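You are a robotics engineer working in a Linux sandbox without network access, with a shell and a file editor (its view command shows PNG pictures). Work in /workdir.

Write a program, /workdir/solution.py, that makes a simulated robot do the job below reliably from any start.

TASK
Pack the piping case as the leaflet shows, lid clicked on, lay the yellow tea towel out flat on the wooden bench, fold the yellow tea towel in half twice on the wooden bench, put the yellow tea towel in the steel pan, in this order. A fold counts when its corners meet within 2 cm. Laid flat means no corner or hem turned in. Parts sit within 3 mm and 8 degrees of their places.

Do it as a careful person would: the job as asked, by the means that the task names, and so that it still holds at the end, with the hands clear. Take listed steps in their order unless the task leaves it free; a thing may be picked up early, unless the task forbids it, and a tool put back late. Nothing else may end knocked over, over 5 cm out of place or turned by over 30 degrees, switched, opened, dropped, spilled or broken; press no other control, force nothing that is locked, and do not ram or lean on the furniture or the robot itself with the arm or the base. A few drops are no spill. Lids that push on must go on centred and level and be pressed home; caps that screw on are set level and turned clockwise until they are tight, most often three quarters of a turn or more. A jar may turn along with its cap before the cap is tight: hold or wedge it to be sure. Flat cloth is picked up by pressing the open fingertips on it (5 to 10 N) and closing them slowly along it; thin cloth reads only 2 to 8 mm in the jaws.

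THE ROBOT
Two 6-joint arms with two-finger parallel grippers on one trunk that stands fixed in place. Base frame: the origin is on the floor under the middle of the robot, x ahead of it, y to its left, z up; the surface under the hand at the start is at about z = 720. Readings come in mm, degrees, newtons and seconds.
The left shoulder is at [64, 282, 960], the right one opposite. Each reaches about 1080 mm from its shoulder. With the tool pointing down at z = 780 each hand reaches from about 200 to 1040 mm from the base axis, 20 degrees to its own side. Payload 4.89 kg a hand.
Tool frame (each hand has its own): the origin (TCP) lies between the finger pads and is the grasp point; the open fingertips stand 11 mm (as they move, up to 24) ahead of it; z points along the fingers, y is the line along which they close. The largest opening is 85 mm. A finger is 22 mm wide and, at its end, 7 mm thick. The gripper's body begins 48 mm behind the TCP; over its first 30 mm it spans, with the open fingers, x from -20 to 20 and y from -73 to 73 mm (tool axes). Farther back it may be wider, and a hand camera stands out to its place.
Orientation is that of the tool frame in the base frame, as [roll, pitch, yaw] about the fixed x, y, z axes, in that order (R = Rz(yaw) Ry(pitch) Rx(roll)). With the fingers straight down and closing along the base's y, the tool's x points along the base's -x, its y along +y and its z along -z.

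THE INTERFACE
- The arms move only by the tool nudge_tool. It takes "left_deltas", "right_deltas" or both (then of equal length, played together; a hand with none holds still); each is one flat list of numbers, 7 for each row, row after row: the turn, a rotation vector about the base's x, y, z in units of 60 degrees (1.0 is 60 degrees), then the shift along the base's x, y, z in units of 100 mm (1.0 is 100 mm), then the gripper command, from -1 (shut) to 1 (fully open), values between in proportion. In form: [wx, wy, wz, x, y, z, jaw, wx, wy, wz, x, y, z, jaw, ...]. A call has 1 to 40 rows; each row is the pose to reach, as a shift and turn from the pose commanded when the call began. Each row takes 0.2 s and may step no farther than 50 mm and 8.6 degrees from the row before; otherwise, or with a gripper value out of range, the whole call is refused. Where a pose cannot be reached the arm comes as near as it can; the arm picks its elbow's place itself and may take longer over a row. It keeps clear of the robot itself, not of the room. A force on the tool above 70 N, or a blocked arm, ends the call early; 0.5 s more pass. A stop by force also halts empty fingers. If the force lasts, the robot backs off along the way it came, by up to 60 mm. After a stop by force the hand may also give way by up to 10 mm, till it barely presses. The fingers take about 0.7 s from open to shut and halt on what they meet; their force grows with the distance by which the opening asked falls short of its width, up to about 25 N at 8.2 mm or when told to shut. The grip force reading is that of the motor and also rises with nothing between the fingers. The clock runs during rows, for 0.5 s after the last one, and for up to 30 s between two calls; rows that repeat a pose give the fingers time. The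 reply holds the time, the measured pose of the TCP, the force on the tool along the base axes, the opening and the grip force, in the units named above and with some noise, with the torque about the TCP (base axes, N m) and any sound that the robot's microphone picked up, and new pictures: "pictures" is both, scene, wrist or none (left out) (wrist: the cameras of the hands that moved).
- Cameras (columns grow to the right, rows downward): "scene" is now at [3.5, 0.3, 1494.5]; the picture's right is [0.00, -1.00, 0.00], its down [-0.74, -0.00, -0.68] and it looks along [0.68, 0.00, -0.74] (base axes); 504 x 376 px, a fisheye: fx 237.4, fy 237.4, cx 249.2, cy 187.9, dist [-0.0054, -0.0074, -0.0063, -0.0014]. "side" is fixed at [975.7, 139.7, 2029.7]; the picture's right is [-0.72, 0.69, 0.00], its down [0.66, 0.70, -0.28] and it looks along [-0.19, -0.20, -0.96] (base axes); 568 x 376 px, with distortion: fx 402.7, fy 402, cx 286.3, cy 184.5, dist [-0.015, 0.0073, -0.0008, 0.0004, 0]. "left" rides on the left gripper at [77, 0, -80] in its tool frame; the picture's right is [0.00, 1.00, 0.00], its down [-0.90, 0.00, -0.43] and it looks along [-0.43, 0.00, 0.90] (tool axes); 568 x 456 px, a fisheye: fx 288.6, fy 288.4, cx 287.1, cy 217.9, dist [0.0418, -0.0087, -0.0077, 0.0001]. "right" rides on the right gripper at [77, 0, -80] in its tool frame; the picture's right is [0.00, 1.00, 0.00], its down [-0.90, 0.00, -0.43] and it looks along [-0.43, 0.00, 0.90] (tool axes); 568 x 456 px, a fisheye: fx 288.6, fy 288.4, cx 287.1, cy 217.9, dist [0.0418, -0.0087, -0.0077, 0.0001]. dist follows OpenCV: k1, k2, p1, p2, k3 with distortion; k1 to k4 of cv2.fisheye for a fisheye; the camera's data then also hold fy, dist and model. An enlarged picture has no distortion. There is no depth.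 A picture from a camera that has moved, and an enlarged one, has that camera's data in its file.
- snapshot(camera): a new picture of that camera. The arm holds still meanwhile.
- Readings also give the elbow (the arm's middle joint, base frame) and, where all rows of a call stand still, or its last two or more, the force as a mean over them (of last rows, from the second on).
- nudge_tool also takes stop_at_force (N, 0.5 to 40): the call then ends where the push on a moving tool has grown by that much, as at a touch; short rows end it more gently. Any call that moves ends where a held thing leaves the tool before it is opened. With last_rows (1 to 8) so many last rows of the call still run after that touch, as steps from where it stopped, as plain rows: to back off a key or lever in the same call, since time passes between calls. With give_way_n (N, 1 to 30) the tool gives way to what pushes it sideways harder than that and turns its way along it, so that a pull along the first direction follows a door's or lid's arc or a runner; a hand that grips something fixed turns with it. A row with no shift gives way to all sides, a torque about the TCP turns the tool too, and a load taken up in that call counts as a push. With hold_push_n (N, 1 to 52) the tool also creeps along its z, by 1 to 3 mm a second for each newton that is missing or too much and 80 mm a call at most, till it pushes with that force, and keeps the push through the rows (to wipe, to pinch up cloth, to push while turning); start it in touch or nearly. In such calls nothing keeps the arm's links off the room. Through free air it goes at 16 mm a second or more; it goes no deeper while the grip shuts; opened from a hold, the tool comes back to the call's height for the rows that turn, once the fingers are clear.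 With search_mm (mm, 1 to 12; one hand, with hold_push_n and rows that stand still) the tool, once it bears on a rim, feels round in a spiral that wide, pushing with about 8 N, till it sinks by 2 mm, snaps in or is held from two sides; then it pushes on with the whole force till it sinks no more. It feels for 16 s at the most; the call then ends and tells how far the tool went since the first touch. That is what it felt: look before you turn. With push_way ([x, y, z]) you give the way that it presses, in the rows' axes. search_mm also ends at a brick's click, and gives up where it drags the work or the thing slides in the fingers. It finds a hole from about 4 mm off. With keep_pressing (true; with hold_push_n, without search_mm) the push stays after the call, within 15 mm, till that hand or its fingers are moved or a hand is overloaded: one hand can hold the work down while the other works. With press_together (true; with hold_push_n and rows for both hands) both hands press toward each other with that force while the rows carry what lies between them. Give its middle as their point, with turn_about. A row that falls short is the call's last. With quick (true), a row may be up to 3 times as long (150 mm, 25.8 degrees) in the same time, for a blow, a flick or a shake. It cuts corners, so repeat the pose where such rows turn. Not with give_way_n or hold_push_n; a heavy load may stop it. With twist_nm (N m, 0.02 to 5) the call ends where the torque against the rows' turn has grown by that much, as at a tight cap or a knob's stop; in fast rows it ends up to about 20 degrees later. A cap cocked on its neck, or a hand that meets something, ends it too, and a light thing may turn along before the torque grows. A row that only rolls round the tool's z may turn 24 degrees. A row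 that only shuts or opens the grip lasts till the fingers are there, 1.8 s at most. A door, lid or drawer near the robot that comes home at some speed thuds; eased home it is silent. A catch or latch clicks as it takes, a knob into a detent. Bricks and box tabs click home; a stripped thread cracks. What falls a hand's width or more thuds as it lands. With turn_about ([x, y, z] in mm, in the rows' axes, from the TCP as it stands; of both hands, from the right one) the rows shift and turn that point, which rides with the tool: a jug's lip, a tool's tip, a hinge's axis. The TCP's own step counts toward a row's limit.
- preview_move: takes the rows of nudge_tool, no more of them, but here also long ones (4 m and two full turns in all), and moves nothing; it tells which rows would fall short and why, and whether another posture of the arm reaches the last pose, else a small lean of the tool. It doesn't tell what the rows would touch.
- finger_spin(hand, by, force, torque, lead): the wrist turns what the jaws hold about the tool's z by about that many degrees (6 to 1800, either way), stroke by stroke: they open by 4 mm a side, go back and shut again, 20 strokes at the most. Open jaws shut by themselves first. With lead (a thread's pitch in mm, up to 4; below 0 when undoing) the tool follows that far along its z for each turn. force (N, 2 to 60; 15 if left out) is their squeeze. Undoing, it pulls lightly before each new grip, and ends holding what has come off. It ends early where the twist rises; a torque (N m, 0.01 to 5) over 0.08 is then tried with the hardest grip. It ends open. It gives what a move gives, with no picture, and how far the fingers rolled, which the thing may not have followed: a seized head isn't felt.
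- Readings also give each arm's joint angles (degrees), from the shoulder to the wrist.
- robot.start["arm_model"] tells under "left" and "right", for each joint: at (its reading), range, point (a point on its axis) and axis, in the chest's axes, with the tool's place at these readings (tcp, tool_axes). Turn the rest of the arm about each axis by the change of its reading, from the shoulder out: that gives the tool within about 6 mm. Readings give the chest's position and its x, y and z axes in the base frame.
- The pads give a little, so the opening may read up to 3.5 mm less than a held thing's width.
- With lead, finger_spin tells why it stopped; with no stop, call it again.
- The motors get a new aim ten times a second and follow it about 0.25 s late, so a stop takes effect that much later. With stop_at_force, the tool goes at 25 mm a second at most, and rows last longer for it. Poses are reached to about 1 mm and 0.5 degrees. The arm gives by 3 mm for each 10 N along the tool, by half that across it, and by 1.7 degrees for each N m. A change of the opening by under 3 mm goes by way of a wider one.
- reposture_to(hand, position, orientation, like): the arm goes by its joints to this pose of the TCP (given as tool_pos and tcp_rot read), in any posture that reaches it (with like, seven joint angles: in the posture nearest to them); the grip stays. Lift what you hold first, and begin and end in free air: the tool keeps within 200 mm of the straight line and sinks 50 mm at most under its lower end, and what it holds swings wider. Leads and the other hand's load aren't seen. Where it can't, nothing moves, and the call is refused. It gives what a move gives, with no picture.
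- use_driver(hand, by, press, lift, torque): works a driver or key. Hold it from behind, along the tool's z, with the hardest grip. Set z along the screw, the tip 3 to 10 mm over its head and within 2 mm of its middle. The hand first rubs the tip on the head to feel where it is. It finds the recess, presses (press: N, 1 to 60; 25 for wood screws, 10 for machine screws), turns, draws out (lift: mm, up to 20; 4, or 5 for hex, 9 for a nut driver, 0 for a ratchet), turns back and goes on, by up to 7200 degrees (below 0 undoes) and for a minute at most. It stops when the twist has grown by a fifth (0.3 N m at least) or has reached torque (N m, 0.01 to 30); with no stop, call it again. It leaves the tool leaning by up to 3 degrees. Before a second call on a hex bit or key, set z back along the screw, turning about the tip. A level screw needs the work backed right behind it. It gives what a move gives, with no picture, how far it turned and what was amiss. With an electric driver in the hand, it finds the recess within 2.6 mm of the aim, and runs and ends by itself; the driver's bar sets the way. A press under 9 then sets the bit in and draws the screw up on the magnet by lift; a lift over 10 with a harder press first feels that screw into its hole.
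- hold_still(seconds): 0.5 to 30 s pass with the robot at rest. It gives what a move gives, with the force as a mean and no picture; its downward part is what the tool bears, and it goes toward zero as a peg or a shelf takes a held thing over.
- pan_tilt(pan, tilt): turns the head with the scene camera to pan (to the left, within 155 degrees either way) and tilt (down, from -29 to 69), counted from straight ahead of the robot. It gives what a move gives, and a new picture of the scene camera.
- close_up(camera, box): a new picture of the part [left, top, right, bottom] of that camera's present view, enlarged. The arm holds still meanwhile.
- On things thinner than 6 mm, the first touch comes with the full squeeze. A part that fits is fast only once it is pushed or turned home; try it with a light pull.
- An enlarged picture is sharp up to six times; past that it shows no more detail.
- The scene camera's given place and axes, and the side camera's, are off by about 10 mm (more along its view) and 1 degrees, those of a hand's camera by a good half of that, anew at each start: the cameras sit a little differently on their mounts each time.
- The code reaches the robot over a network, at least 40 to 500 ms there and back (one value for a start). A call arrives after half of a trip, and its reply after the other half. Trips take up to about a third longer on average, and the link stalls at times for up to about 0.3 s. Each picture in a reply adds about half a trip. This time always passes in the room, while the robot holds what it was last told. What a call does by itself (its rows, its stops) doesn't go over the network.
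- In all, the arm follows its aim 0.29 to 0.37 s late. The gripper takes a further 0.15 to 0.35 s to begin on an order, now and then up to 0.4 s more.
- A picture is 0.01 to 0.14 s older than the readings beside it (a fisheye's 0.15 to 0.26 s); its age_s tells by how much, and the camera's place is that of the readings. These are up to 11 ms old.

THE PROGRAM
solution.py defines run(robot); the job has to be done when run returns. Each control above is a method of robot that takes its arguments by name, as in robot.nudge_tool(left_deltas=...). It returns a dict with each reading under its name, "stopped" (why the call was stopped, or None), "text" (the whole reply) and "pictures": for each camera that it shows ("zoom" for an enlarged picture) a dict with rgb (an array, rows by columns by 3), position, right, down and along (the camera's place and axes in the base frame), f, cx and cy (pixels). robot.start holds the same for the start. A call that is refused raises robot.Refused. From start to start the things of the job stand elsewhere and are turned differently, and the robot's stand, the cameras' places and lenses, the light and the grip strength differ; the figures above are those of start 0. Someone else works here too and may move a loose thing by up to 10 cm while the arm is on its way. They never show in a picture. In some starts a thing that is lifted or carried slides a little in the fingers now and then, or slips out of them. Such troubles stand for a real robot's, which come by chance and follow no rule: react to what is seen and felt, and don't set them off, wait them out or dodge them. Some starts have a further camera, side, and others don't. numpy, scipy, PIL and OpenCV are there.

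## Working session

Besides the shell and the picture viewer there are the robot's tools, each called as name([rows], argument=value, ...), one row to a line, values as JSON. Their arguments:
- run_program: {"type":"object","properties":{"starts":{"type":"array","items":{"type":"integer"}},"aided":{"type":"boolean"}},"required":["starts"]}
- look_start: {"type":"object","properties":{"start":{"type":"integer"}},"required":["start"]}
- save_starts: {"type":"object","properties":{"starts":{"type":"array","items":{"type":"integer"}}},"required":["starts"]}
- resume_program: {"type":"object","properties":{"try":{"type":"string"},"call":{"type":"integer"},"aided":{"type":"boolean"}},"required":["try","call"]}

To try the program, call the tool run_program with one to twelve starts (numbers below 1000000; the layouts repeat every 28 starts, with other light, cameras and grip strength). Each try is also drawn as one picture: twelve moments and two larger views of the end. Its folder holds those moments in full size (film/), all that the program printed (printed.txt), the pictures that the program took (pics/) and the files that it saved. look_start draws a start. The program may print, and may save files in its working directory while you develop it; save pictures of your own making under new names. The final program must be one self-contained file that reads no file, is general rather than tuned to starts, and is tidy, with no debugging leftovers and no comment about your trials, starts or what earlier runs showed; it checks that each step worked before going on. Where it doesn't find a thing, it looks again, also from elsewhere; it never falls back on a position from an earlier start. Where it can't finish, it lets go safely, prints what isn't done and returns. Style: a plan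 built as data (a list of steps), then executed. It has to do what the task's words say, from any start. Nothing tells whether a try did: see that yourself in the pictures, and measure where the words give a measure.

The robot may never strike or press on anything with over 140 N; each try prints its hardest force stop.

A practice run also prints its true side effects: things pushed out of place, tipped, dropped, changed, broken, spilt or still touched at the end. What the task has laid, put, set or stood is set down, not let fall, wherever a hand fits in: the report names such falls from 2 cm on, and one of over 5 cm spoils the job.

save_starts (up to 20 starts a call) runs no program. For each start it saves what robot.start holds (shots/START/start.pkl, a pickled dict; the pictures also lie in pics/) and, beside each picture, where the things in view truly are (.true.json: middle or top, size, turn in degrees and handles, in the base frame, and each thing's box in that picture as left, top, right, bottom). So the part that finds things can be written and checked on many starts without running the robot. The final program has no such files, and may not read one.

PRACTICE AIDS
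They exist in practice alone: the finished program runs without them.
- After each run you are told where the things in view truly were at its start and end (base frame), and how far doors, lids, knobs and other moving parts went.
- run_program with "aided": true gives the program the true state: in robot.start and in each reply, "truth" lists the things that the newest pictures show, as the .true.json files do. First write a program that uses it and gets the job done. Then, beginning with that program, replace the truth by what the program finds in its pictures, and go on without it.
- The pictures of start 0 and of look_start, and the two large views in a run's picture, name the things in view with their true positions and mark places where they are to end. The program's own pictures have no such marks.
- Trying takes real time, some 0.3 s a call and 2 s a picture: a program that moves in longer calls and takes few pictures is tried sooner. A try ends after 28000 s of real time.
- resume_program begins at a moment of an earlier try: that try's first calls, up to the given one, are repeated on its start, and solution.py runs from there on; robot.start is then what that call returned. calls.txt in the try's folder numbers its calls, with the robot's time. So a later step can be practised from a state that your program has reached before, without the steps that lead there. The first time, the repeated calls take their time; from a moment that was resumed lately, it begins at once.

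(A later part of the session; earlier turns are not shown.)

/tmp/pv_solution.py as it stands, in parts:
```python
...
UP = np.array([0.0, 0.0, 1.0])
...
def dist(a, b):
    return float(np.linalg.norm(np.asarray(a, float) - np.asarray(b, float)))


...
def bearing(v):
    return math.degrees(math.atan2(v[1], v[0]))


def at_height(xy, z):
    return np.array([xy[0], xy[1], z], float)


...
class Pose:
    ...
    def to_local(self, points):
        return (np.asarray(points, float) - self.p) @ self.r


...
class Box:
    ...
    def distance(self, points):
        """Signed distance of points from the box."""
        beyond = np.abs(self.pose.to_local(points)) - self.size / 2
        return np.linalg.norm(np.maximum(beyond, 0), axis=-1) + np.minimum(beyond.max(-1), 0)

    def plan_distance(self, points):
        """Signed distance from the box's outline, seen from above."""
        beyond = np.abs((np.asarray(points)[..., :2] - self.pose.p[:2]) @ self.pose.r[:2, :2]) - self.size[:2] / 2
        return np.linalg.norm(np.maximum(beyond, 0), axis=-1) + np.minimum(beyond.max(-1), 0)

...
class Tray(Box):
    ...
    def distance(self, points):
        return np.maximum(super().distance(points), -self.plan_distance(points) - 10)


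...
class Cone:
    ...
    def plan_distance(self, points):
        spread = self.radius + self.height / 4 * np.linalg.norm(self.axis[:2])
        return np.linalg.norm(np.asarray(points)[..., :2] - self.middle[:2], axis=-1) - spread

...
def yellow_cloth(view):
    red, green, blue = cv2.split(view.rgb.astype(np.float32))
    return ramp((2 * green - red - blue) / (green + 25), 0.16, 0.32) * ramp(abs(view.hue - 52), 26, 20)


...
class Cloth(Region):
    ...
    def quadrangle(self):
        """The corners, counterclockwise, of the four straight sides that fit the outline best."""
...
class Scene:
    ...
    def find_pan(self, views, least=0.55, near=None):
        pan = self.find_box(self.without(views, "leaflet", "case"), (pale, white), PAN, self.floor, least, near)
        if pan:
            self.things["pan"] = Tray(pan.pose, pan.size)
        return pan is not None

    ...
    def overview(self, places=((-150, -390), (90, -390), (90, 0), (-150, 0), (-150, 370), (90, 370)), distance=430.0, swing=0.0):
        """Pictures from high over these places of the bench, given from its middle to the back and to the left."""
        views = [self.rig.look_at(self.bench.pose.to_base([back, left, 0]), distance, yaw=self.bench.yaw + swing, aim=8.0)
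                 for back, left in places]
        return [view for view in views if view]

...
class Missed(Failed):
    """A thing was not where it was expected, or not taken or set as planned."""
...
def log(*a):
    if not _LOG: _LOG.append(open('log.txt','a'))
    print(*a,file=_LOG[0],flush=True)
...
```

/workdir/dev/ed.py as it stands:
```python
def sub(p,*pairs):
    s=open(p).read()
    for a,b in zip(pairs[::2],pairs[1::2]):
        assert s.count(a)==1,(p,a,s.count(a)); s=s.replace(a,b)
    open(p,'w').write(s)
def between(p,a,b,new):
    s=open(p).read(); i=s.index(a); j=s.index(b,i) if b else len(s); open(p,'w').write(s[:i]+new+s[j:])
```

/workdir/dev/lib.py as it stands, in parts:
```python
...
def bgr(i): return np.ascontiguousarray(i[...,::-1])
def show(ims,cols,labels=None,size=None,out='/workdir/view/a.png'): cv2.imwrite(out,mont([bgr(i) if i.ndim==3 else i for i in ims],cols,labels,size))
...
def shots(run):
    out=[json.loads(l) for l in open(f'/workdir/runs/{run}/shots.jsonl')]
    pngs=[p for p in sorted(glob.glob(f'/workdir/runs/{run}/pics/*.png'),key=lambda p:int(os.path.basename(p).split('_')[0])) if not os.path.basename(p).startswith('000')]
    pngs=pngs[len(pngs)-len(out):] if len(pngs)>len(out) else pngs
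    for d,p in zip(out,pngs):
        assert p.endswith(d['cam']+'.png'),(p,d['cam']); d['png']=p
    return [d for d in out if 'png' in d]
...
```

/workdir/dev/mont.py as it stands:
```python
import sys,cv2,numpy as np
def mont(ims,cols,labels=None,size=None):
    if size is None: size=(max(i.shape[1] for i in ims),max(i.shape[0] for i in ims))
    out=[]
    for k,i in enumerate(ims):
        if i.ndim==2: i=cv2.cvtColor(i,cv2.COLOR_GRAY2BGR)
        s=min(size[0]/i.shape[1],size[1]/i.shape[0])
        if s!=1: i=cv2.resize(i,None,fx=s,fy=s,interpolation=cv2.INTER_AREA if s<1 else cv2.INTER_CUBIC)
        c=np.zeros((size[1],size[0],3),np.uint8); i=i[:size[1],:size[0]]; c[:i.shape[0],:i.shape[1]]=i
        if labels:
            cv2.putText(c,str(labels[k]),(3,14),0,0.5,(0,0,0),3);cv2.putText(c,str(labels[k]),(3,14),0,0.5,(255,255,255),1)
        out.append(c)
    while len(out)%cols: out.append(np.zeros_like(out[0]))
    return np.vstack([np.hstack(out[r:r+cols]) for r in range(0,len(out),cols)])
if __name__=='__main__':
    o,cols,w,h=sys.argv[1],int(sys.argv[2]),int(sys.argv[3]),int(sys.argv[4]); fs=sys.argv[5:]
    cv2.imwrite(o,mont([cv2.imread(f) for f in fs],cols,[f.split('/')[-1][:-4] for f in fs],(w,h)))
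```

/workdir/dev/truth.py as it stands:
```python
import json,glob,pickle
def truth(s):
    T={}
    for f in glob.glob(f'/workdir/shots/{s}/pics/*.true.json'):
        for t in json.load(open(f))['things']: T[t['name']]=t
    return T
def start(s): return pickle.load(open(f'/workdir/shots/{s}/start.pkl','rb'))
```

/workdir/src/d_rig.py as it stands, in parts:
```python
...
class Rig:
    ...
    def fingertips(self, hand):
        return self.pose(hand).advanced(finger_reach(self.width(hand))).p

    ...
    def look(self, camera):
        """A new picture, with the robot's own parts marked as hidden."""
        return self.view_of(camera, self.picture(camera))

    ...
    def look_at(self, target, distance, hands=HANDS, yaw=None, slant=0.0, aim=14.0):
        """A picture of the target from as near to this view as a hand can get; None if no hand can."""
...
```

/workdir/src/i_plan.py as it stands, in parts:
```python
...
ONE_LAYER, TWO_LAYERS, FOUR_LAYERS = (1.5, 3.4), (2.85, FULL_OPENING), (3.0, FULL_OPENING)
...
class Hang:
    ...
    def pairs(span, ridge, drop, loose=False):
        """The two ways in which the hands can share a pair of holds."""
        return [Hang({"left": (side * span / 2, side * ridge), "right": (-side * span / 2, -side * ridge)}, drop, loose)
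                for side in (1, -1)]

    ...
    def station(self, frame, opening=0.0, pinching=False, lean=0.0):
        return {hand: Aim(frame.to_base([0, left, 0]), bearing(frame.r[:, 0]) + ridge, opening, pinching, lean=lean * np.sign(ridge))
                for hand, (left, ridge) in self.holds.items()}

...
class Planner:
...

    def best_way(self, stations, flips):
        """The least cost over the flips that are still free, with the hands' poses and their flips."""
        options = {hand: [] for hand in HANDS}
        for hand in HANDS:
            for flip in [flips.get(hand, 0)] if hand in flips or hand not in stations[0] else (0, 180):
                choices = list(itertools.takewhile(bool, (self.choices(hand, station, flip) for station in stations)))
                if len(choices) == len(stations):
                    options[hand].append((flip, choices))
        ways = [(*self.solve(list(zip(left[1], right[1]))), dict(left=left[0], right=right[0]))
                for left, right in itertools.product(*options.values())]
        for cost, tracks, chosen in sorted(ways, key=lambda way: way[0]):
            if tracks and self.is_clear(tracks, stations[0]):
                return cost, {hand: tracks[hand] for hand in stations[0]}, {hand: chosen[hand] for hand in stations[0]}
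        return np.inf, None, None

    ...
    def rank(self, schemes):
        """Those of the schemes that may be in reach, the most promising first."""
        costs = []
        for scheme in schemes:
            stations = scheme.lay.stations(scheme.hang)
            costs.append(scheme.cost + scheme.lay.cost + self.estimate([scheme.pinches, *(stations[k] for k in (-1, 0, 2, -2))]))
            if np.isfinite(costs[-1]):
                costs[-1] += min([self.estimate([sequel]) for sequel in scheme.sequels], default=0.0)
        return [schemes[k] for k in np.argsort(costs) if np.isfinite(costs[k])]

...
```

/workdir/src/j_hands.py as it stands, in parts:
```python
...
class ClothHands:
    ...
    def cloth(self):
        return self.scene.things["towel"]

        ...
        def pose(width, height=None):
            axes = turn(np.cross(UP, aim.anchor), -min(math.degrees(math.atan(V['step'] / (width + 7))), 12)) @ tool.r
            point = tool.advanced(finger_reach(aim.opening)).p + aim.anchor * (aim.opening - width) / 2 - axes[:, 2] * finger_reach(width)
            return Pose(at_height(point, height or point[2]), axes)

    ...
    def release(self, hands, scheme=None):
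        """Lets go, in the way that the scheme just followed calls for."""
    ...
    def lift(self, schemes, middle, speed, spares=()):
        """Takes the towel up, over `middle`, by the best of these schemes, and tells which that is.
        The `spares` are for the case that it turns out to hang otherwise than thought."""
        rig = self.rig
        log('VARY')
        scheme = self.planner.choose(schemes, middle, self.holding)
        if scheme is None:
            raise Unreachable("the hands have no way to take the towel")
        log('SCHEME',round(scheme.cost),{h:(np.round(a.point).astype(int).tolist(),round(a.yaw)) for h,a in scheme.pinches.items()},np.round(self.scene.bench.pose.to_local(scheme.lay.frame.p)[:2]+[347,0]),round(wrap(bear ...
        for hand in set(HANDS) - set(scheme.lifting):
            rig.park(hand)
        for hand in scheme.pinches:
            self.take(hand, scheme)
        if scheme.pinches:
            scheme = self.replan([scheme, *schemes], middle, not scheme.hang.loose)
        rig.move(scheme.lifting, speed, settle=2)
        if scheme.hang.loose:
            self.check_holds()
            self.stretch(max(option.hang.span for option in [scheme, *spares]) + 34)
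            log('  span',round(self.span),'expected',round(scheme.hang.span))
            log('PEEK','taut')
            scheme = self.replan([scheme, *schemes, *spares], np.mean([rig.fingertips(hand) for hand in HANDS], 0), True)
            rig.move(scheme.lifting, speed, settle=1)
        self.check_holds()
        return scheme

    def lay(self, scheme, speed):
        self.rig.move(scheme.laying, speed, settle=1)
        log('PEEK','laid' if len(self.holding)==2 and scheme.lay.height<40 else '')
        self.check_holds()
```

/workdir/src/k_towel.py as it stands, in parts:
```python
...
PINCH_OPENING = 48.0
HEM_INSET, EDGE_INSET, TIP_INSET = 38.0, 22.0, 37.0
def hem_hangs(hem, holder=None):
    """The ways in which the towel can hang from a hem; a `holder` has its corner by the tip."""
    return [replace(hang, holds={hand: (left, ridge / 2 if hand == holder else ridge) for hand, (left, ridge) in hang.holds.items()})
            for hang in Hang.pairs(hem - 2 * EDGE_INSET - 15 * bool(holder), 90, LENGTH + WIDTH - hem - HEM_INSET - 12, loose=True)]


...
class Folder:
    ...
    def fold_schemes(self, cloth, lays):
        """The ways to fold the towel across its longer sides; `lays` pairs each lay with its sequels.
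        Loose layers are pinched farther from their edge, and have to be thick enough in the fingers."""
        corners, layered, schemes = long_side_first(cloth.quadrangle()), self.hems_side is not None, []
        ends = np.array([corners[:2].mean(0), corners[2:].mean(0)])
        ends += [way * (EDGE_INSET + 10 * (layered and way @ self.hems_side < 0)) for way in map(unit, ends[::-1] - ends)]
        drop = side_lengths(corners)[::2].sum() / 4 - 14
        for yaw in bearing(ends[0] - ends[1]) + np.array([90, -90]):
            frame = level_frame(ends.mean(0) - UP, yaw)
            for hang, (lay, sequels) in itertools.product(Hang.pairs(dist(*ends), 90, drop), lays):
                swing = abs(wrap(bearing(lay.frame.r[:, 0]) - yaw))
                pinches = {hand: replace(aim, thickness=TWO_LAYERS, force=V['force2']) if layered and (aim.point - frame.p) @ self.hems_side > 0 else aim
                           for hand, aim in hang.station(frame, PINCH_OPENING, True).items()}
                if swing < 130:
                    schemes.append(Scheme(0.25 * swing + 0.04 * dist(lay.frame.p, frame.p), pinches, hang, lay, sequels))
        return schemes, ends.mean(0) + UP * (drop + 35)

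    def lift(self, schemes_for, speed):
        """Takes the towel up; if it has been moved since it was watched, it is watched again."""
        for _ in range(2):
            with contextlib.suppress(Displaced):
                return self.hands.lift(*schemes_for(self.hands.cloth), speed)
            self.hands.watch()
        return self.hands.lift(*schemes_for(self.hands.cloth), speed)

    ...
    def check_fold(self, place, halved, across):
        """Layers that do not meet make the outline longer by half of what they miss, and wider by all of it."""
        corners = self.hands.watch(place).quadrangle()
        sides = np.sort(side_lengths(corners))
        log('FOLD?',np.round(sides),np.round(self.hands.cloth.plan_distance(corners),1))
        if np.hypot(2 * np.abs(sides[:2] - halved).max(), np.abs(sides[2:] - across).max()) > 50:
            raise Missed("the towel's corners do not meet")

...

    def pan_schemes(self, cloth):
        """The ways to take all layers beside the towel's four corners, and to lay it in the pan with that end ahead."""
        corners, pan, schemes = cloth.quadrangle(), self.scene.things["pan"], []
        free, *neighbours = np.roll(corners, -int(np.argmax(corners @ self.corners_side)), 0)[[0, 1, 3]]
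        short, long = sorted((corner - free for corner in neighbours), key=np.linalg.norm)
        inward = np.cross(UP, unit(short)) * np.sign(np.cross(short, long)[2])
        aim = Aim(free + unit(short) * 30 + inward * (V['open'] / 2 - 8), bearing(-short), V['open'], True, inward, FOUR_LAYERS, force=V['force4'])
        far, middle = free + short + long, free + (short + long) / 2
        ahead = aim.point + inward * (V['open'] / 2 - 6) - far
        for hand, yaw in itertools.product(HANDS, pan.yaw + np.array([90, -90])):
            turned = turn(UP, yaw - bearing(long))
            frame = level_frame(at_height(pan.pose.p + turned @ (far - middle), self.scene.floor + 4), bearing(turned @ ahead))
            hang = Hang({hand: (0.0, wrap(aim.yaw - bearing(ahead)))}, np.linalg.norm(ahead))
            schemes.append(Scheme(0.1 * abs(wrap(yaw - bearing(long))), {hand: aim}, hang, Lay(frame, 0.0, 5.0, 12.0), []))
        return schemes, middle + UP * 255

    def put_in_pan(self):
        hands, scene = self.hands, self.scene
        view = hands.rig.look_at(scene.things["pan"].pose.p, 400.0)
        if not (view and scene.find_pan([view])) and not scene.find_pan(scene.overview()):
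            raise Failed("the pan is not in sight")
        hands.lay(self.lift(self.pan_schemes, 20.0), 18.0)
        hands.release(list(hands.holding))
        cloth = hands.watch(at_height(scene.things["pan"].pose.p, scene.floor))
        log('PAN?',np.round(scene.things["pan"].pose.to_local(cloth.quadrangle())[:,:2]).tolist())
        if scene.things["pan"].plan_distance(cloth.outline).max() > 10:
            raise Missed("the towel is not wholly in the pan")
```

```bash
cd /workdir; awk '/^#43[5-9] /{p=1} p' runs/026_start128/log.txt | cut -c1-170 | head -50; grep -c . runs/026_start128/log.txt; for s in 113 122; do grep -A45 "===== put the towel" runs/026_start$s/log.txt | cut -c1-200 | grep -v "^#.* nudge" | head -14; done
```

```text
#435 t962 r2559 nudge  l9 [683.7, -30.5, 828.6] F[-0.4, 0.2, 0.5] w48.6 g0.1 
#436 t0 r2560 snaps left  taken:
  shift [-2.  2.  0.] 1.7 1.0 37
#437 t964 r2567 nudge  l5 [682.4, -26.5, 760.1] F[0.2, -0.9, 0.6] w48.6 g0.0 
#438 t966 r2573 nudge  l7 [682.8, -27.7, 742.9] F[0.4, 0.8, 1.5] w48.6 g0.7 stopped in row 7 (left hand): the force on the tool changed 
#439 t971 r2584 nudge  l9 [682.3, -27.7, 745.8] F[0.4, -0.01, 7.7] w7.6 g1.0 
#440 t972 r2588 nudge  l1 [682.2, -27.7, 745.6] F[-0.1, -0.5, 7.2] w2.6 g15.3 
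#441 t974 r2593 nudge  l1 [682.7, -27.2, 745.8] F[0.1, -0.9, 4.8] w3.4 g1.5 
#442 t975 r2597 nudge  l1 [682.4, -27.3, 745.8] F[0.04, 0.45, 4.35] w2.6 g22.5 
  PINCH left 0 2.6 22.5 0
#443 t980 r2613 nudge  l17 [505.7, 108.7, 1003.4] F[-0.15, 0.2, -0.08] w2.6 g23.2 r17 [504.8, -270.9, 1006.2] F[-0.25, 0.25, -0.19] w2.9 g22.5 
#444 t0 r2614 close scene  2.30 times; it has an f, cx and cy of its own:
TRUTH hanging open 0.19 top 1002.0 corners [[521, -296, 975], [503, -19, 731], [494, 143, 987], [504, -114, 793]] d01,32,03,12,02,13 [370, 322, 258, 303, 440, 113]
  tips [[505, 108, 979], [504, -270, 982]]
#445 t983 r2628 nudge  l12 [505.9, 106.9, 1004.9] F[-0.29, 0.01, -0.03] w2.6 g23.2 r12 [503.8, -270.8, 1005.7] F[-0.21, -0.03, 0.15] w2.9 g22.6 
#446 t0 r2629 close scene  2.32 times; it has an f, cx and cy of its own:
TRUTH shaken open 0.19 top 1002.0 corners [[521, -294, 973], [501, -19, 731], [494, 141, 988], [510, -116, 788]] d01,32,03,12,02,13 [367, 326, 257, 303, 436, 113]
  tips [[505, 106, 980], [503, -270, 981]]
#447 t988 r2647 nudge  l20 [506.1, 157.6, 1004.2] F[0.1, -1.2, 0.1] w2.6 g22.8 r20 [504.8, -319.4, 1005.7] F[0.0, 1.9, -0.4] w2.9 g23.1 
  span 477 expected 441
#448 t0 r2648 close scene  2.30 times; it has an f, cx and cy of its own:
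#449 t0 r2650 snaps left  taken:
#450 t0 r2651 snaps right  taken:
TRUTH taut open 0.13 top 1006.0 corners [[522, -343, 973], [500, -26, 764], [491, 189, 990], [507, -131, 807]] d01,32,03,12,02,13 [380, 369, 270, 312, 533, 114]
  tips [[506, 157, 980], [504, -319, 981]]
#451 t990 r2655 nudge  l2 [505.4, 154.5, 1004.9] F[0.1, -1.0, -0.6] w2.6 g23.0 r2 [505.1, -317.3, 1006.6] F[0.6, 0.5, -0.3] w2.9 g22.5 
#452 t994 r2668 nudge  l18 [827.6, 153.6, 789.2] F[-0.1, -0.9, 0.1] w2.6 g23.1 r18 [828.0, -317.1, 788.9] F[-0.8, 0.8, 0.7] w2.9 g23.4 
#453 t997 r2676 nudge  l4 [827.5, 153.8, 789.3] F[-0.14, -0.11, 0.02] w46.2 g0.1 
#454 t999 r2680 nudge  l5 [828.2, 153.3, 840.1] F[0.5, 0.2, 0.5] w46.2 g0.0 
#455 t1002 r2686 nudge  l10 [684.1, -96.6, 959.5] F[-0.3, -0.8, 0.6] w85.1 g0.1 
#456 t0 r2687 snaps left  taken:
  box (215.0, 275.0, 40.0) 0.18 pale
  box (194.0, 106.0, 57.0) 0.35 pale
TRUTH watch open 0.57 top 784.0 corners [[834, -328, 746], [622, -25, 733], [862, 166, 724], [647, -139, 721]] d01,32,03,12,02,13 [370, 373, 267, 307, 495, 117]
NEXT right [([5, 53], 1.4, 357, np.float32(2.8)), ([33, -61], 2.4, 254, np.float32(16.3))]
VARY b1 c14 t4.5 s1
  plan 56 56 5 [298, 320, 323, 256, 238] 2
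SCHEME 238 {'left': ([692, -133, 721], 133)} [158. 208.] -90  7.0 252 {'r': [0, 0, 12, 24, 36, 48, 48, 48, 36, 12, 0, 0, 0, 0], 'l': [0, 0, 0, 0, 0, 0, 0, 0, 0, 12, 12, 1
#457 t1010 r2709 nudge  l6 [692.7, -133.2, 827.2] F[0.1, -0.1, 0.2] w48.3 g0.2 
#458 t0 r2711 snaps left  taken:
  shift [-2.  0.  0.] 1.5 1.0 39
#459 t1012 r2717 nudge  l5 [690.2, -132.2, 760.9] F[0.2, 0.3, 0.4] w48.3 g0.1 
#460 t1014 r2724 nudge  l7 [690.4, -132.7, 743.7] F[-0.8, -0.4, 2.0] w48.3 g0.2 stopped in row 7 (left hand): the force on the tool changed 
#461 t1018 r2741 nudge  l9 [690.7, -132.3, 746.6] F[0.97, 0.84, 7.57] w8.2 g3.4 
#462 t1024 r2766 nudge  l1 [690.5, -132.4, 746.7] F[0.8, 0.0, 5.4] w8.2 g3.0 
#463 t1026 r2772 nudge  l1 [689.5, -132.8, 746.9] F[-0.4, -1.3, 4.6] w3.2 g6.9 
#464 t1032 r2789 nudge  l1 [689.5, -132.8, 746.9] F[0.26, -1.28, 4.77] w3.2 g7.4 
#465 t1033 r2796 nudge  l1 [689.6, -132.2, 746.9] F[0.1, 0.2, 2.5] w4.2 g0.2 
#466 t1035 r2800 nudge  l1 [689.6, -132.3, 747.3] F[-0.02, 0.14, 1.68] w2.3 g22.4 
  PINCH left 0 2.3 22.4 0
772
===== put the towel in the pan
#322 t0 r1911 snaps right  taken:
  box (215.0, 275.0, 40.0) 0.81 white
VARY b0 c14 t1.5 s1
  plan 4 2 1 [11, 35] 0
SCHEME 11 {'right': ([626, 20, 722], -178)} [ 187. -489.] 45  12.0 0 {'r': [0, 0, 0, 0, 0, 0, 0, 0, 0, 0, 0, 0, 0, 0]}
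#324 t0 r1919 snaps right  taken:
  shift [ 0. -4.  0.] 4.8 0.7 149
  PINCH right 0 12.6 33.5 0
#335 t0 r2062 snaps right  taken:
  box (215.0, 275.0, 40.0) 0.32 pale
  box (194.0, 106.0, 57.0) 0.13 white
TRUTH watch open 0.26 top 755.0 corners [[969, -358, 731], [971, -351, 728], [972, -348, 725], [972, -362, 725]] d01,32,03,12,02,13 [8, 14, 8, 4, 12, 11]
PAN? [[-73.0, 100.0], [-93.0, -103.0], [77.0, -114.0], [86.0, 97.0]]
===== put the towel in the pan
#295 t0 r1800 snaps right  taken:
  box (215.0, 275.0, 40.0) 0.81 white
VARY b0 c14 t4.5 s1
  plan 4 2 1 [21, 12] 0
SCHEME 12 {'right': ([577, 26, 722], 178)} [ 175. -386.] 30  12.0 0 {'r': [0, 0, 0, 0, 0, 0, 0, 0, 0, 0, 0, 0, 0, 0]}
#297 t0 r1806 snaps right  taken:
  shift [2. 2. 0.] 4.6 0.78 153
  PINCH right 0 14.4 23.4 0
#307 t0 r1924 snaps right  taken:
  box (215.0, 275.0, 40.0) 0.31 pale
  box (194.0, 106.0, 57.0) 0.16 pale
TRUTH watch open 0.25 top 771.0 corners [[920, -366, 725], [910, -357, 734], [909, -356, 725], [793, -409, 731]] d01,32,03,12,02,13 [16, 128, 134, 9, 15, 128]
PAN? [[-68.0, 121.0], [-124.0, -58.0], [74.0, -103.0], [87.0, 103.0]]
```

```bash
cd /workdir; python - <<'E'
import json,numpy as np
L=[json.loads(l) for l in open('runs/026_start128/shots.jsonl')]
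for d in L:
    if d['n']>395 and d['n']<480: t=d['truth']['towel pan']; print(d['n'],d['camera'],t['top'],t['yaw'],t.get('box'),end=' | ')
E
echo; ls runs/026_start128 runs/026_start128/film; grep -n "stopped" runs/026_start128/log.txt | grep -v "force on the tool changed" | cut -c1-200; tail -5 runs/026_start128/printed.txt; awk '/^#40[0-9] /{p=1} /^#43[0-4]/{p=0} p' runs/026_start128/log.txt | grep -v snaps | cut -c1-190 | head -50
```

```text
397 left [874.0, -394.0, 724.0] -115.0 None | 403 scene [874.0, -394.0, 724.0] -115.0 None | 405 scene [874.0, -394.0, 724.0] -115.0 None | 406 left [874.0, -394.0, 724.0] -115.0 None | 407 right [874.0, -394.0, 724.0] -115.0 None | 410 left [874.0, -394.0, 724.0] -115.0 None | 411 right [874.0, -394.0, 724.0] -115.0 None | 422 right [874.0, -394.0, 724.0] -115.0 None | 424 right [874.0, -394.0, 724.0] -115.0 None | 434 left [874.0, -394.0, 724.0] -115.0 None | 436 left [874.0, -394.0, 724.0] -115.0 None | 444 scene [874.0, -394.0, 724.0] -115.0 None | 446 scene [874.0, -394.0, 724.0] -115.0 None | 448 scene [874.0, -394.0, 724.0] -115.0 None | 449 left [874.0, -394.0, 724.0] -115.0 None | 450 right [874.0, -394.0, 724.0] -115.0 None | 456 left [942.0, -418.0, 724.0] -120.0 None | 458 left [942.0, -418.0, 724.0] -120.0 None | 468 scene [942.0, -418.0, 724.0] -120.0 None | 470 scene [942.0, -418.0, 724.0] -120.0 None | 472 scene [942.0, -418.0, 724.0] -120.0 None | 473 left [942.0, -418.0, 724.0] -120.0 None | 474 right [942.0, -418.0, 724.0] -120.0 None | 477 left [942.0, -418.0, 724.0] -120.0 None | 478 right [942.0, -418.0, 724.0] -120.0 None | 
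runs/026_start128:
calls.txt
film
film.png
log.txt
pics
printed.txt
shots.jsonl
solution.py

runs/026_start128/film:
00_0s.png
01_39s.png
02_97s.png
03_123s.png
04_174s.png
05_250s.png
06_344s.png
07_481s.png
08_670s.png
09_785s.png
10_927s.png
11_1079s.png
747:#471 t1048 r2839 nudge  l33 [594.9, 230.2, 1140.9] F[3.4, 0.2, -0.6] w2.3 g22.8 r33 [834.9, 216.3, 1139.1] F[-2.9, -0.3, 0.1] w2.9 g22.5 stopped in row 12 (right hand): the force on the tool chang
TIMEUP
#400 t885 r2352 nudge  l9 [674.7, 153.1, 745.6] F[-0.26, 0.06, 7.81] w7.3 g0.9 
#401 t886 r2357 nudge  l1 [674.7, 153.0, 745.5] F[-1.5, 1.2, 8.5] w2.9 g18.6 
  PINCH left 0 2.9 18.6 0
#402 t891 r2377 nudge  l17 [957.8, 144.1, 1033.2] F[0.18, 0.05, -0.06] w2.2 g18.7 r17 [957.0, -213.2, 1037.2] F[0.64, 0.07, 0.18] w2.5 g22.4 
#403 t0 r2379 close scene  3.05 times; it has an f, cx and cy of its own:
TRUTH hanging open 0.17 top 1032.0 corners [[964, 169, 991], [970, -232, 995], [983, -244, 763], [970, 151, 768]] d01,32,03,12,02,13 [401, 395, 224, 233, 472, 445]
  tips [[967, 143, 1011], [966, -213, 1015]]
#404 t893 r2387 nudge  l9 [957.6, 154.1, 1034.4] F[-0.7, -2.2, -0.4] w2.2 g18.3 r9 [957.2, -222.2, 1037.3] F[-0.2, 2.8, -0.4] w2.5 g22.6 stopped in row 8 (left hand): the force on the tool c
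  span 376 expected 366
#405 t0 r2388 close scene  3.07 times; it has an f, cx and cy of its own:
TRUTH taut open 0.11 top 1032.0 corners [[966, 176, 993], [975, -239, 996], [976, -240, 762], [964, 153, 769]] d01,32,03,12,02,13 [415, 393, 225, 234, 476, 453]
  tips [[967, 153, 1012], [966, -222, 1015]]
#408 t895 r2396 nudge  l2 [958.8, 151.5, 1036.6] F[0.2, -1.0, 0.1] w2.2 g18.3 r2 [958.4, -220.6, 1037.1] F[-0.1, -0.2, 0.0] w2.5 g22.8 
#409 t899 r2413 nudge  l16 [664.0, 151.9, 749.3] F[0.5, -1.5, 1.2] w2.2 g18.9 r16 [662.4, -217.6, 748.9] F[-0.4, 1.6, -0.6] w2.5 g23.0 
TRUTH laid open 0.85 top 748.0 corners [[646, 171, 721], [661, -220, 721], [916, -239, 721], [902, 150, 721]] d01,32,03,12,02,13 [391, 389, 257, 256, 491, 442]
  tips [[664, 151, 725], [662, -217, 724]]
  SMOOTH left 15
#412 t901 r2420 nudge  l5 [664.2, 152.0, 746.1] F[-0.7, 0.1, 1.1] w2.2 g18.5 stopped in row 3 (left hand): the force on the tool changed 
#413 t904 r2428 nudge  l10 [650.2, 156.6, 743.6] F[0.4, 0.2, 3.2] w46.1 g0.4 
#414 t905 r2431 nudge  l1 [650.2, 156.6, 743.6] F[1.11, 0.08, 3.94] w46.1 g0.7 
  SMOOTH right 15
#415 t906 r2435 nudge  r5 [662.9, -218.0, 746.5] F[-0.8, 0.0, 0.4] w2.5 g22.9 stopped in row 3 (right hand): the force on the tool changed
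#416 t909 r2442 nudge  r10 [649.2, -222.5, 743.6] F[0.2, 1.1, 3.6] w47.0 g0.3 
#417 t910 r2445 nudge  r1 [649.2, -222.5, 743.6] F[0.99, 0.87, 3.23] w47.0 g0.2 
#418 t911 r2450 nudge  l4 [650.2, 156.5, 743.9] F[0.13, -0.34, 0.94] w46.1 g0.1 r4 [649.2, -222.5, 743.6] F[0.6, 0.97, 3.26] w47.0 g0.8 
#419 t914 r2454 nudge  l7 [650.1, 156.2, 840.1] F[-0.6, 0.7, -0.8] w45.8 g0.0 r7 [648.0, -222.3, 837.3] F[-0.1, 0.1, -0.7] w46.5 g0.0 
#420 t918 r2457 nudge  l16 [390.4, 589.5, 1129.1] F[-0.3, -0.8, -0.5] w45.8 g0.1 
#421 t922 r2461 nudge  r19 [769.1, -30.7, 1069.3] F[-0.9, 1.1, 0.3] w85.0 g0.1 
  box (215.0, 275.0, 40.0) 0.78 white
  box (194.0, 106.0, 57.0) 0.87 pale
TRUTH watch open 0.94 top 740.0 corners [[608, 170, 721], [626, -220, 721], [917, -239, 721], [902, 150, 721]] d01,32,03,12,02,13 [390, 389, 295, 292, 513, 462]
FLAT? [422. 303. 411. 283.] needs [-4. 16.  7. 36.] blunt 19 wavy 25 area 0.967 room -7 1.0
HEMS [([632, -245], -116, 2.4), ([913, -240], -48, 0.5), ([895, 169], 59, 2.3), ([605, 170], 145, 1.2), ([604, -219], -160, 2.6)]
CORNERS [([605, 170], 145, 1.2), ([913, -240], -48, 0.5), ([632, -245], -116, 2.4), ([604, -219], -160, 2.6), ([895, 169], 59, 2.3)]
VARY b0 c14 t1.5 s0
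  plan 40 40 4 [141, 151, 141, 168, 154] 1
SCHEME 141 {'right': ([636, 149, 721], 145)} [101.  48.] -90  130.0 0 {'r': [30, 12, 0, 0, 12, 12, 24, 24, 24, 12, 0, 0, 0, 0, 0]}
#423 t927 r2469 nudge  r12 [638.9, 146.6, 829.9] F[0.0, -0.3, 0.0] w48.6 g0.1 
  shift [ 4. -4.  0.] 2.0 1.0 21
#425 t929 r2472 nudge  r5 [643.1, 143.7, 762.6] F[0.5, -0.7, 0.7] w48.6 g0.1 
#426 t931 r2475 nudge  r7 [643.4, 142.6, 745.4] F[-0.4, 0.2, 1.9] w48.6 g0.6 stopped in row 7 (right hand): the force on the tool changed
#427 t934 r2483 nudge  r9 [642.2, 142.6, 748.0] F[-0.34, -1.19, 7.89] w7.6 g1.2 
#428 t935 r2487 nudge  r1 [641.9, 142.3, 747.9] F[-1.5, -0.1, 6.3] w2.9 g16.6 
#429 t937 r2493 nudge  r1 [641.8, 142.3, 747.9] F[-2.5, -1.1, 4.9] w2.9 g18.8 
```

```bash
cd /workdir; python - <<'E'
exec(open('/workdir/dev/lib.py').read())
S={d['n']:d for d in shots('026_start128')}
ims=[bgr(cv2.imread(S[n]['png'])) for n in (434,448,456,468)]
show(ims,2,[str(n) for n in (434,448,456,468)],(568,456))
E
grep "^SCHEME" runs/026_start128/log.txt | tail -3 | cut -c1-250
```

```text
SCHEME 141 {'right': ([636, 149, 721], 145)} [101.  48.] -90  130.0 0 {'r': [30, 12, 0, 0, 12, 12, 24, 24, 24, 12, 0, 0, 0, 0, 0]}
SCHEME 40 {'left': ([684, -30, 721], 105)} [ 46. -48.] 0 edge 45.0 441 {'r': [0, 0, 0, 0, 0, 0, 0, 0, 0, 0, 0], 'l': [0, 0, 0, 0, 0, 0, 0, 0, 0, 0, 0]}
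SCHEME 238 {'left': ([692, -133, 721], 133)} [158. 208.] -90  7.0 252 {'r': [0, 0, 12, 24, 36, 48, 48, 48, 36, 12, 0, 0, 0, 0], 'l': [0, 0, 0, 0, 0, 0, 0, 0, 0, 12, 12, 12, 12, 12]}
```

View /workdir/view/a.png

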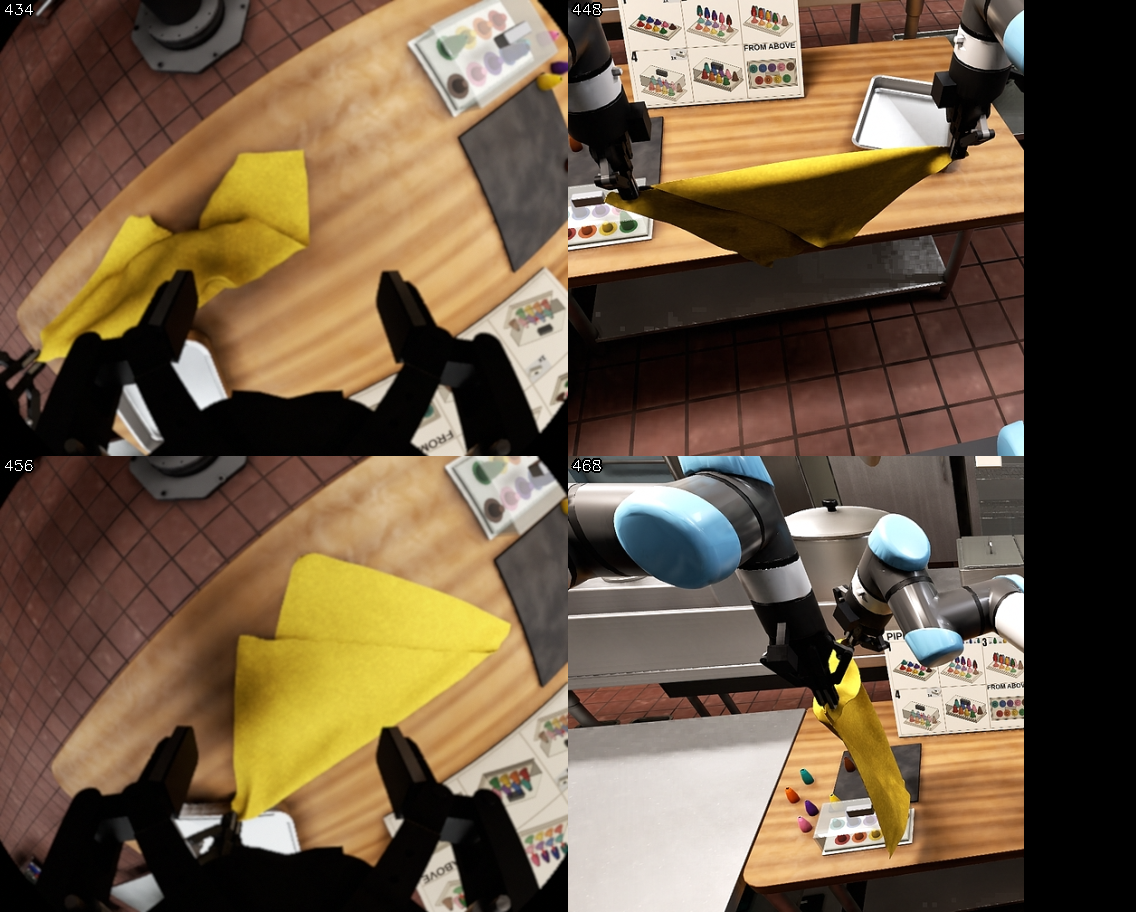

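```bash
cd /workdir; python dev/folds.py 026 | grep F2 | cut -c1-220; sed -n 1,40p src/a_base.py; grep -n "^class\|^def " src/a_base.py src/f_fit.py; grep -n "class Missed" -B3 -A12 src/*.py | head -40
```

```text
F2 112 #368    0E r2.8 r4.3 l3.9 b0 c36 t1.5 s1  [163 168 207 217 ] ord 2310 along [-8 -1 -7  0] in [16  5 26  0] gap 30 held [-8 -1 -8  0]
F2 113 #320    0E r2.4 l3.4 b1 c36 t1.5 s0  [157 179 209 215 ] ord 0123 along [ -3 -12 -17   0] in [1 6 4 0] gap 17 held [ -2 -12 -16   0]
F2 115 #334    0E r6.1 l4.4 b1 c14 t1.5 s0  [165 165 206 212 ] ord 3210 along [ 3 -6 -7  0] in [3 6 3 0] gap 18 held [ 4 -5 -7  0]
F2 118 #416    0E r3.1 l2.4 b1 c14 t1.5 s0  [164 167 204 217 ] ord 3210 along [10 -6 -5  0] in [-3 -3  7  0] gap 21 held [10 -6 -5  0]
F2 122 #293    0E l3.7 r4.6 b0 c14 t4.5 s0  [162 167 210 213 ] ord 0123 along [-1 -6 -5  0] in [1 3 2 0] gap 8 held [-1 -6 -5  0]
F2 124 #417    0E r2.1 r3.3 l4.5 b0 c14 t4.5 s0  [165 169 208 216 ] ord 0123 along [15 -4  2  0] in [-15   7  -8   0] gap 29 held [14 -4  3  0]
F2 125 #435    0E l2.3 l3.4 r4.2 b0 c14 t1.5 s0  [160 166 207 213 ] ord 0123 along [ 2 -2  1  0] in [1 7 2 0] gap 8 held [ 3 -1  1  0]
import contextlib
import copy
import functools
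import itertools
import math
import time
from dataclasses import dataclass, field, replace

import cv2
import numpy as np
from scipy import ndimage
from scipy.optimize import least_squares, linear_sum_assignment
from scipy.spatial.distance import cdist
from scipy.spatial.transform import Rotation

HANDS = ("left", "right")
UP = np.array([0.0, 0.0, 1.0])
FULL_OPENING = 85.0


class Failed(Exception):
    """A step could not be done."""


# ---------------------------------------------------------------- geometry

def unit(v):
    v = np.asarray(v, float)
    return v / max(np.linalg.norm(v), 1e-9)


def dist(a, b):
    return float(np.linalg.norm(np.asarray(a, float) - np.asarray(b, float)))


def wrap(angle, period=360.0):
    return (angle + period / 2) % period - period / 2


def ramp(x, zero, one):
src/a_base.py:21:class Failed(Exception):
src/a_base.py:27:def unit(v):
src/a_base.py:32:def dist(a, b):
src/a_base.py:36:def wrap(angle, period=360.0):
src/a_base.py:40:def ramp(x, zero, one):
src/a_base.py:44:def heading(angle):
src/a_base.py:48:def bearing(v):
src/a_base.py:52:def at_height(xy, z):
src/a_base.py:56:def turn(axis, angle):
src/a_base.py:60:def turn_between(r0, r1):
src/a_base.py:65:def rotation(vector):
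src/a_base.py:69:def tilt_of(axis):
src/a_base.py:73:def pointing_down(yaw, lean=0.0):
src/a_base.py:78:def finger_reach(opening):
src/a_base.py:84:class Pose:
src/a_base.py:111:def level_frame(point, yaw):
src/a_base.py:115:def stacked(poses):
src/a_base.py:119:def line(start, goal, step=15.0):
src/a_base.py:125:def other(hand):
src/a_base.py:129:def circle(radius, z=0.0, count=24):
src/f_fit.py:3:def wood(view):
src/f_fit.py:7:def pale(view):
src/f_fit.py:11:def white(view):
src/f_fit.py:15:def dark_grey(view):
src/f_fit.py:19:def colourless(view):
src/f_fit.py:23:def merged(views, sheet, measure):
src/f_fit.py:34:def patch(length, width, at=(0.0, 0.0)):
src/f_fit.py:38:def border(length, width, thickness):
src/f_fit.py:42:def match_stencil(views, area, measure, layers, radius, yaws, allowed=None):
src/f_fit.py:68:class Rim:
src/f_fit.py:113:class Fit:
src/f_fit.py:119:def plain_colours(view):
src/f_fit.py:123:def fit_outline(views, solids, guess, spread, reaches, spacing, image=plain_colours, tolerance=1.0):
src/h_case.py-1-# ---------------------------------------------------------------- packing the case
src/h_case.py-2-
src/h_case.py:3:class Missed(Failed):
src/h_case.py-4-    """A thing was not where it was expected, or not taken or set as planned."""
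src/h_case.py-5-
src/h_case.py-6-
src/h_case.py-7-class Displaced(Missed):
src/h_case.py-8-    """A large thing has been moved."""
src/h_case.py-9-
src/h_case.py-10-
src/h_case.py-11-@dataclass
src/h_case.py-12-class Carry:
src/h_case.py-13-    """One pick and place of a tip: the tool's pose at the pick, and the spot for it unless it goes on its peg."""
src/h_case.py-14-
src/h_case.py-15-    cost: float
```

```bash
cd /workdir; python - <<'E'
exec(open('/workdir/dev/ed.py').read())
sub('src/i_plan.py','''    def best_way(self, stations, flips):''','''    def edge_is_clear(self, stations):
        """Whether the taut edge of cloth between the hands passes over all that it could push away."""
        ends = np.array([[aim.point for aim in station.values()] for station in stations])
        edge = np.linspace(*np.linspace(ends[:-1], ends[1:], 4).transpose(2, 0, 1, 3), 14) - UP * 25
        return all(Box.distance(self.rig.things[name], edge).min() > 0 for name in ("pan", "lid", "knob", "leaflet"))

    def best_way(self, stations, flips):''',
'''            if np.isfinite(costs[-1]):
''','''            if len(scheme.hang.holds) == 2 and np.isfinite(costs[-1]) and not self.edge_is_clear(stations):
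                costs[-1] = np.inf
            if np.isfinite(costs[-1]):
''')
sub('src/k_towel.py','Hang.pairs(hem - 2 * EDGE_INSET - 15 * bool(holder), 90,','Hang.pairs(hem - 2 * EDGE_INSET + (2 if holder else 10), 90,',
'''                pinches = {hand: replace(aim, thickness=TWO_LAYERS, force=V['force2']) if layered and (aim.point - frame.p) @ self.hems_side > 0 else aim
                           for hand, aim in hang.station(frame, PINCH_OPENING, True).items()}
''','''                pinches = hang.station(frame, PINCH_OPENING, True)
                for aim in pinches.values() if layered else ():
                    aim.force, aim.thickness = V['force2'], TWO_LAYERS if (aim.point - frame.p) @ self.hems_side > 0 else aim.thickness
''',
'''    def pan_schemes(self, cloth):''','''    def pan_schemes(self, cloth, opening):''',
'''inward * (V['open'] / 2 - 8), bearing(-short), V['open'], True''','''inward * (opening / 2 - 8), bearing(-short), opening, True''',
'''inward * (V['open'] / 2 - 6)''','''inward * (opening / 2 - 6)''')
between('src/k_towel.py','''    def put_in_pan(self):''','''            raise Missed("the towel is not wholly in the pan")''','''    def lift_stack(self):
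        """Takes the folded towel to the pan; tells by which scheme, and with which opening it was gathered."""
        for attempt in range(4):
            log('GVARY')
            opening = V['open']
            with contextlib.suppress(Missed):
                return self.lift(functools.partial(self.pan_schemes, opening=opening), 20.0), opening
            self.check_fold(None, self.QUARTER, self.HALF)
        raise Missed("the fingers do not get hold of all layers")

    def pan_has_moved(self, hand):
        """Looks for the pan past the towel that hangs from this hand."""
        view, pan = self.hands.rig.look(hand), self.scene.things["pan"]
        view.hidden |= cv2.dilate((yellow_cloth(view) > 0.2).astype(np.uint8), np.ones((7, 7)))
        found = self.scene.find_pan([view], 0.55, pan.pose.p)
        log('PANMOVED?',found,np.round(self.scene.things["pan"].pose.p-pan.pose.p))
        if not found or dist(self.scene.things["pan"].pose.p, pan.pose.p) < 15:
            self.scene.things["pan"] = pan
        return self.scene.things["pan"] is not pan

    def put_in_pan(self):
        hands, scene = self.hands, self.scene
        view = hands.rig.look_at(scene.things["pan"].pose.p, 400.0)
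        if not (view and scene.find_pan([view])) and not scene.find_pan(scene.overview()):
            raise Missed("the pan is not in sight")
        scheme, opening = self.lift_stack()
        (hand,) = hands.holding
        if self.pan_has_moved(hand):
            schemes = [replace(option, pinches={}) for option in self.pan_schemes(hands.cloth, opening)[0] if hand in option.pinches]
            scheme = hands.lift(schemes, hands.rig.fingertips(hand), 20.0)
        hands.lay(scheme, 18.0)
        hands.release([hand])
        self.check_fold(at_height(scene.things["pan"].pose.p, scene.floor), self.QUARTER, self.HALF)
        log('PAN?',np.round(scene.things["pan"].pose.to_local(hands.cloth.quadrangle())[:,:2]).tolist())
        if scene.things["pan"].plan_distance(hands.cloth.outline).max() > 10:
''')
sub('src/j_hands.py','for option in [scheme, *spares]) + 34)','for option in [scheme, *spares]) + 34)')
E
cat dev/ed.py; tail -22 src/k_towel.py
```

```text
def sub(p,*pairs):
    s=open(p).read()
    for a,b in zip(pairs[::2],pairs[1::2]):
        assert s.count(a)==1,(p,a,s.count(a)); s=s.replace(a,b)
    open(p,'w').write(s)
def between(p,a,b,new):
    s=open(p).read(); i=s.index(a); j=s.index(b,i) if b else len(s); open(p,'w').write(s[:i]+new+s[j:])
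        found = self.scene.find_pan([view], 0.55, pan.pose.p)
        log('PANMOVED?',found,np.round(self.scene.things["pan"].pose.p-pan.pose.p))
        if not found or dist(self.scene.things["pan"].pose.p, pan.pose.p) < 15:
            self.scene.things["pan"] = pan
        return self.scene.things["pan"] is not pan

    def put_in_pan(self):
        hands, scene = self.hands, self.scene
        view = hands.rig.look_at(scene.things["pan"].pose.p, 400.0)
        if not (view and scene.find_pan([view])) and not scene.find_pan(scene.overview()):
            raise Missed("the pan is not in sight")
        scheme, opening = self.lift_stack()
        (hand,) = hands.holding
        if self.pan_has_moved(hand):
            schemes = [replace(option, pinches={}) for option in self.pan_schemes(hands.cloth, opening)[0] if hand in option.pinches]
            scheme = hands.lift(schemes, hands.rig.fingertips(hand), 20.0)
        hands.lay(scheme, 18.0)
        hands.release([hand])
        self.check_fold(at_height(scene.things["pan"].pose.p, scene.floor), self.QUARTER, self.HALF)
        log('PAN?',np.round(scene.things["pan"].pose.to_local(hands.cloth.quadrangle())[:,:2]).tolist())
        if scene.things["pan"].plan_distance(hands.cloth.outline).max() > 10:
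            raise Missed("the towel is not wholly in the pan")
```

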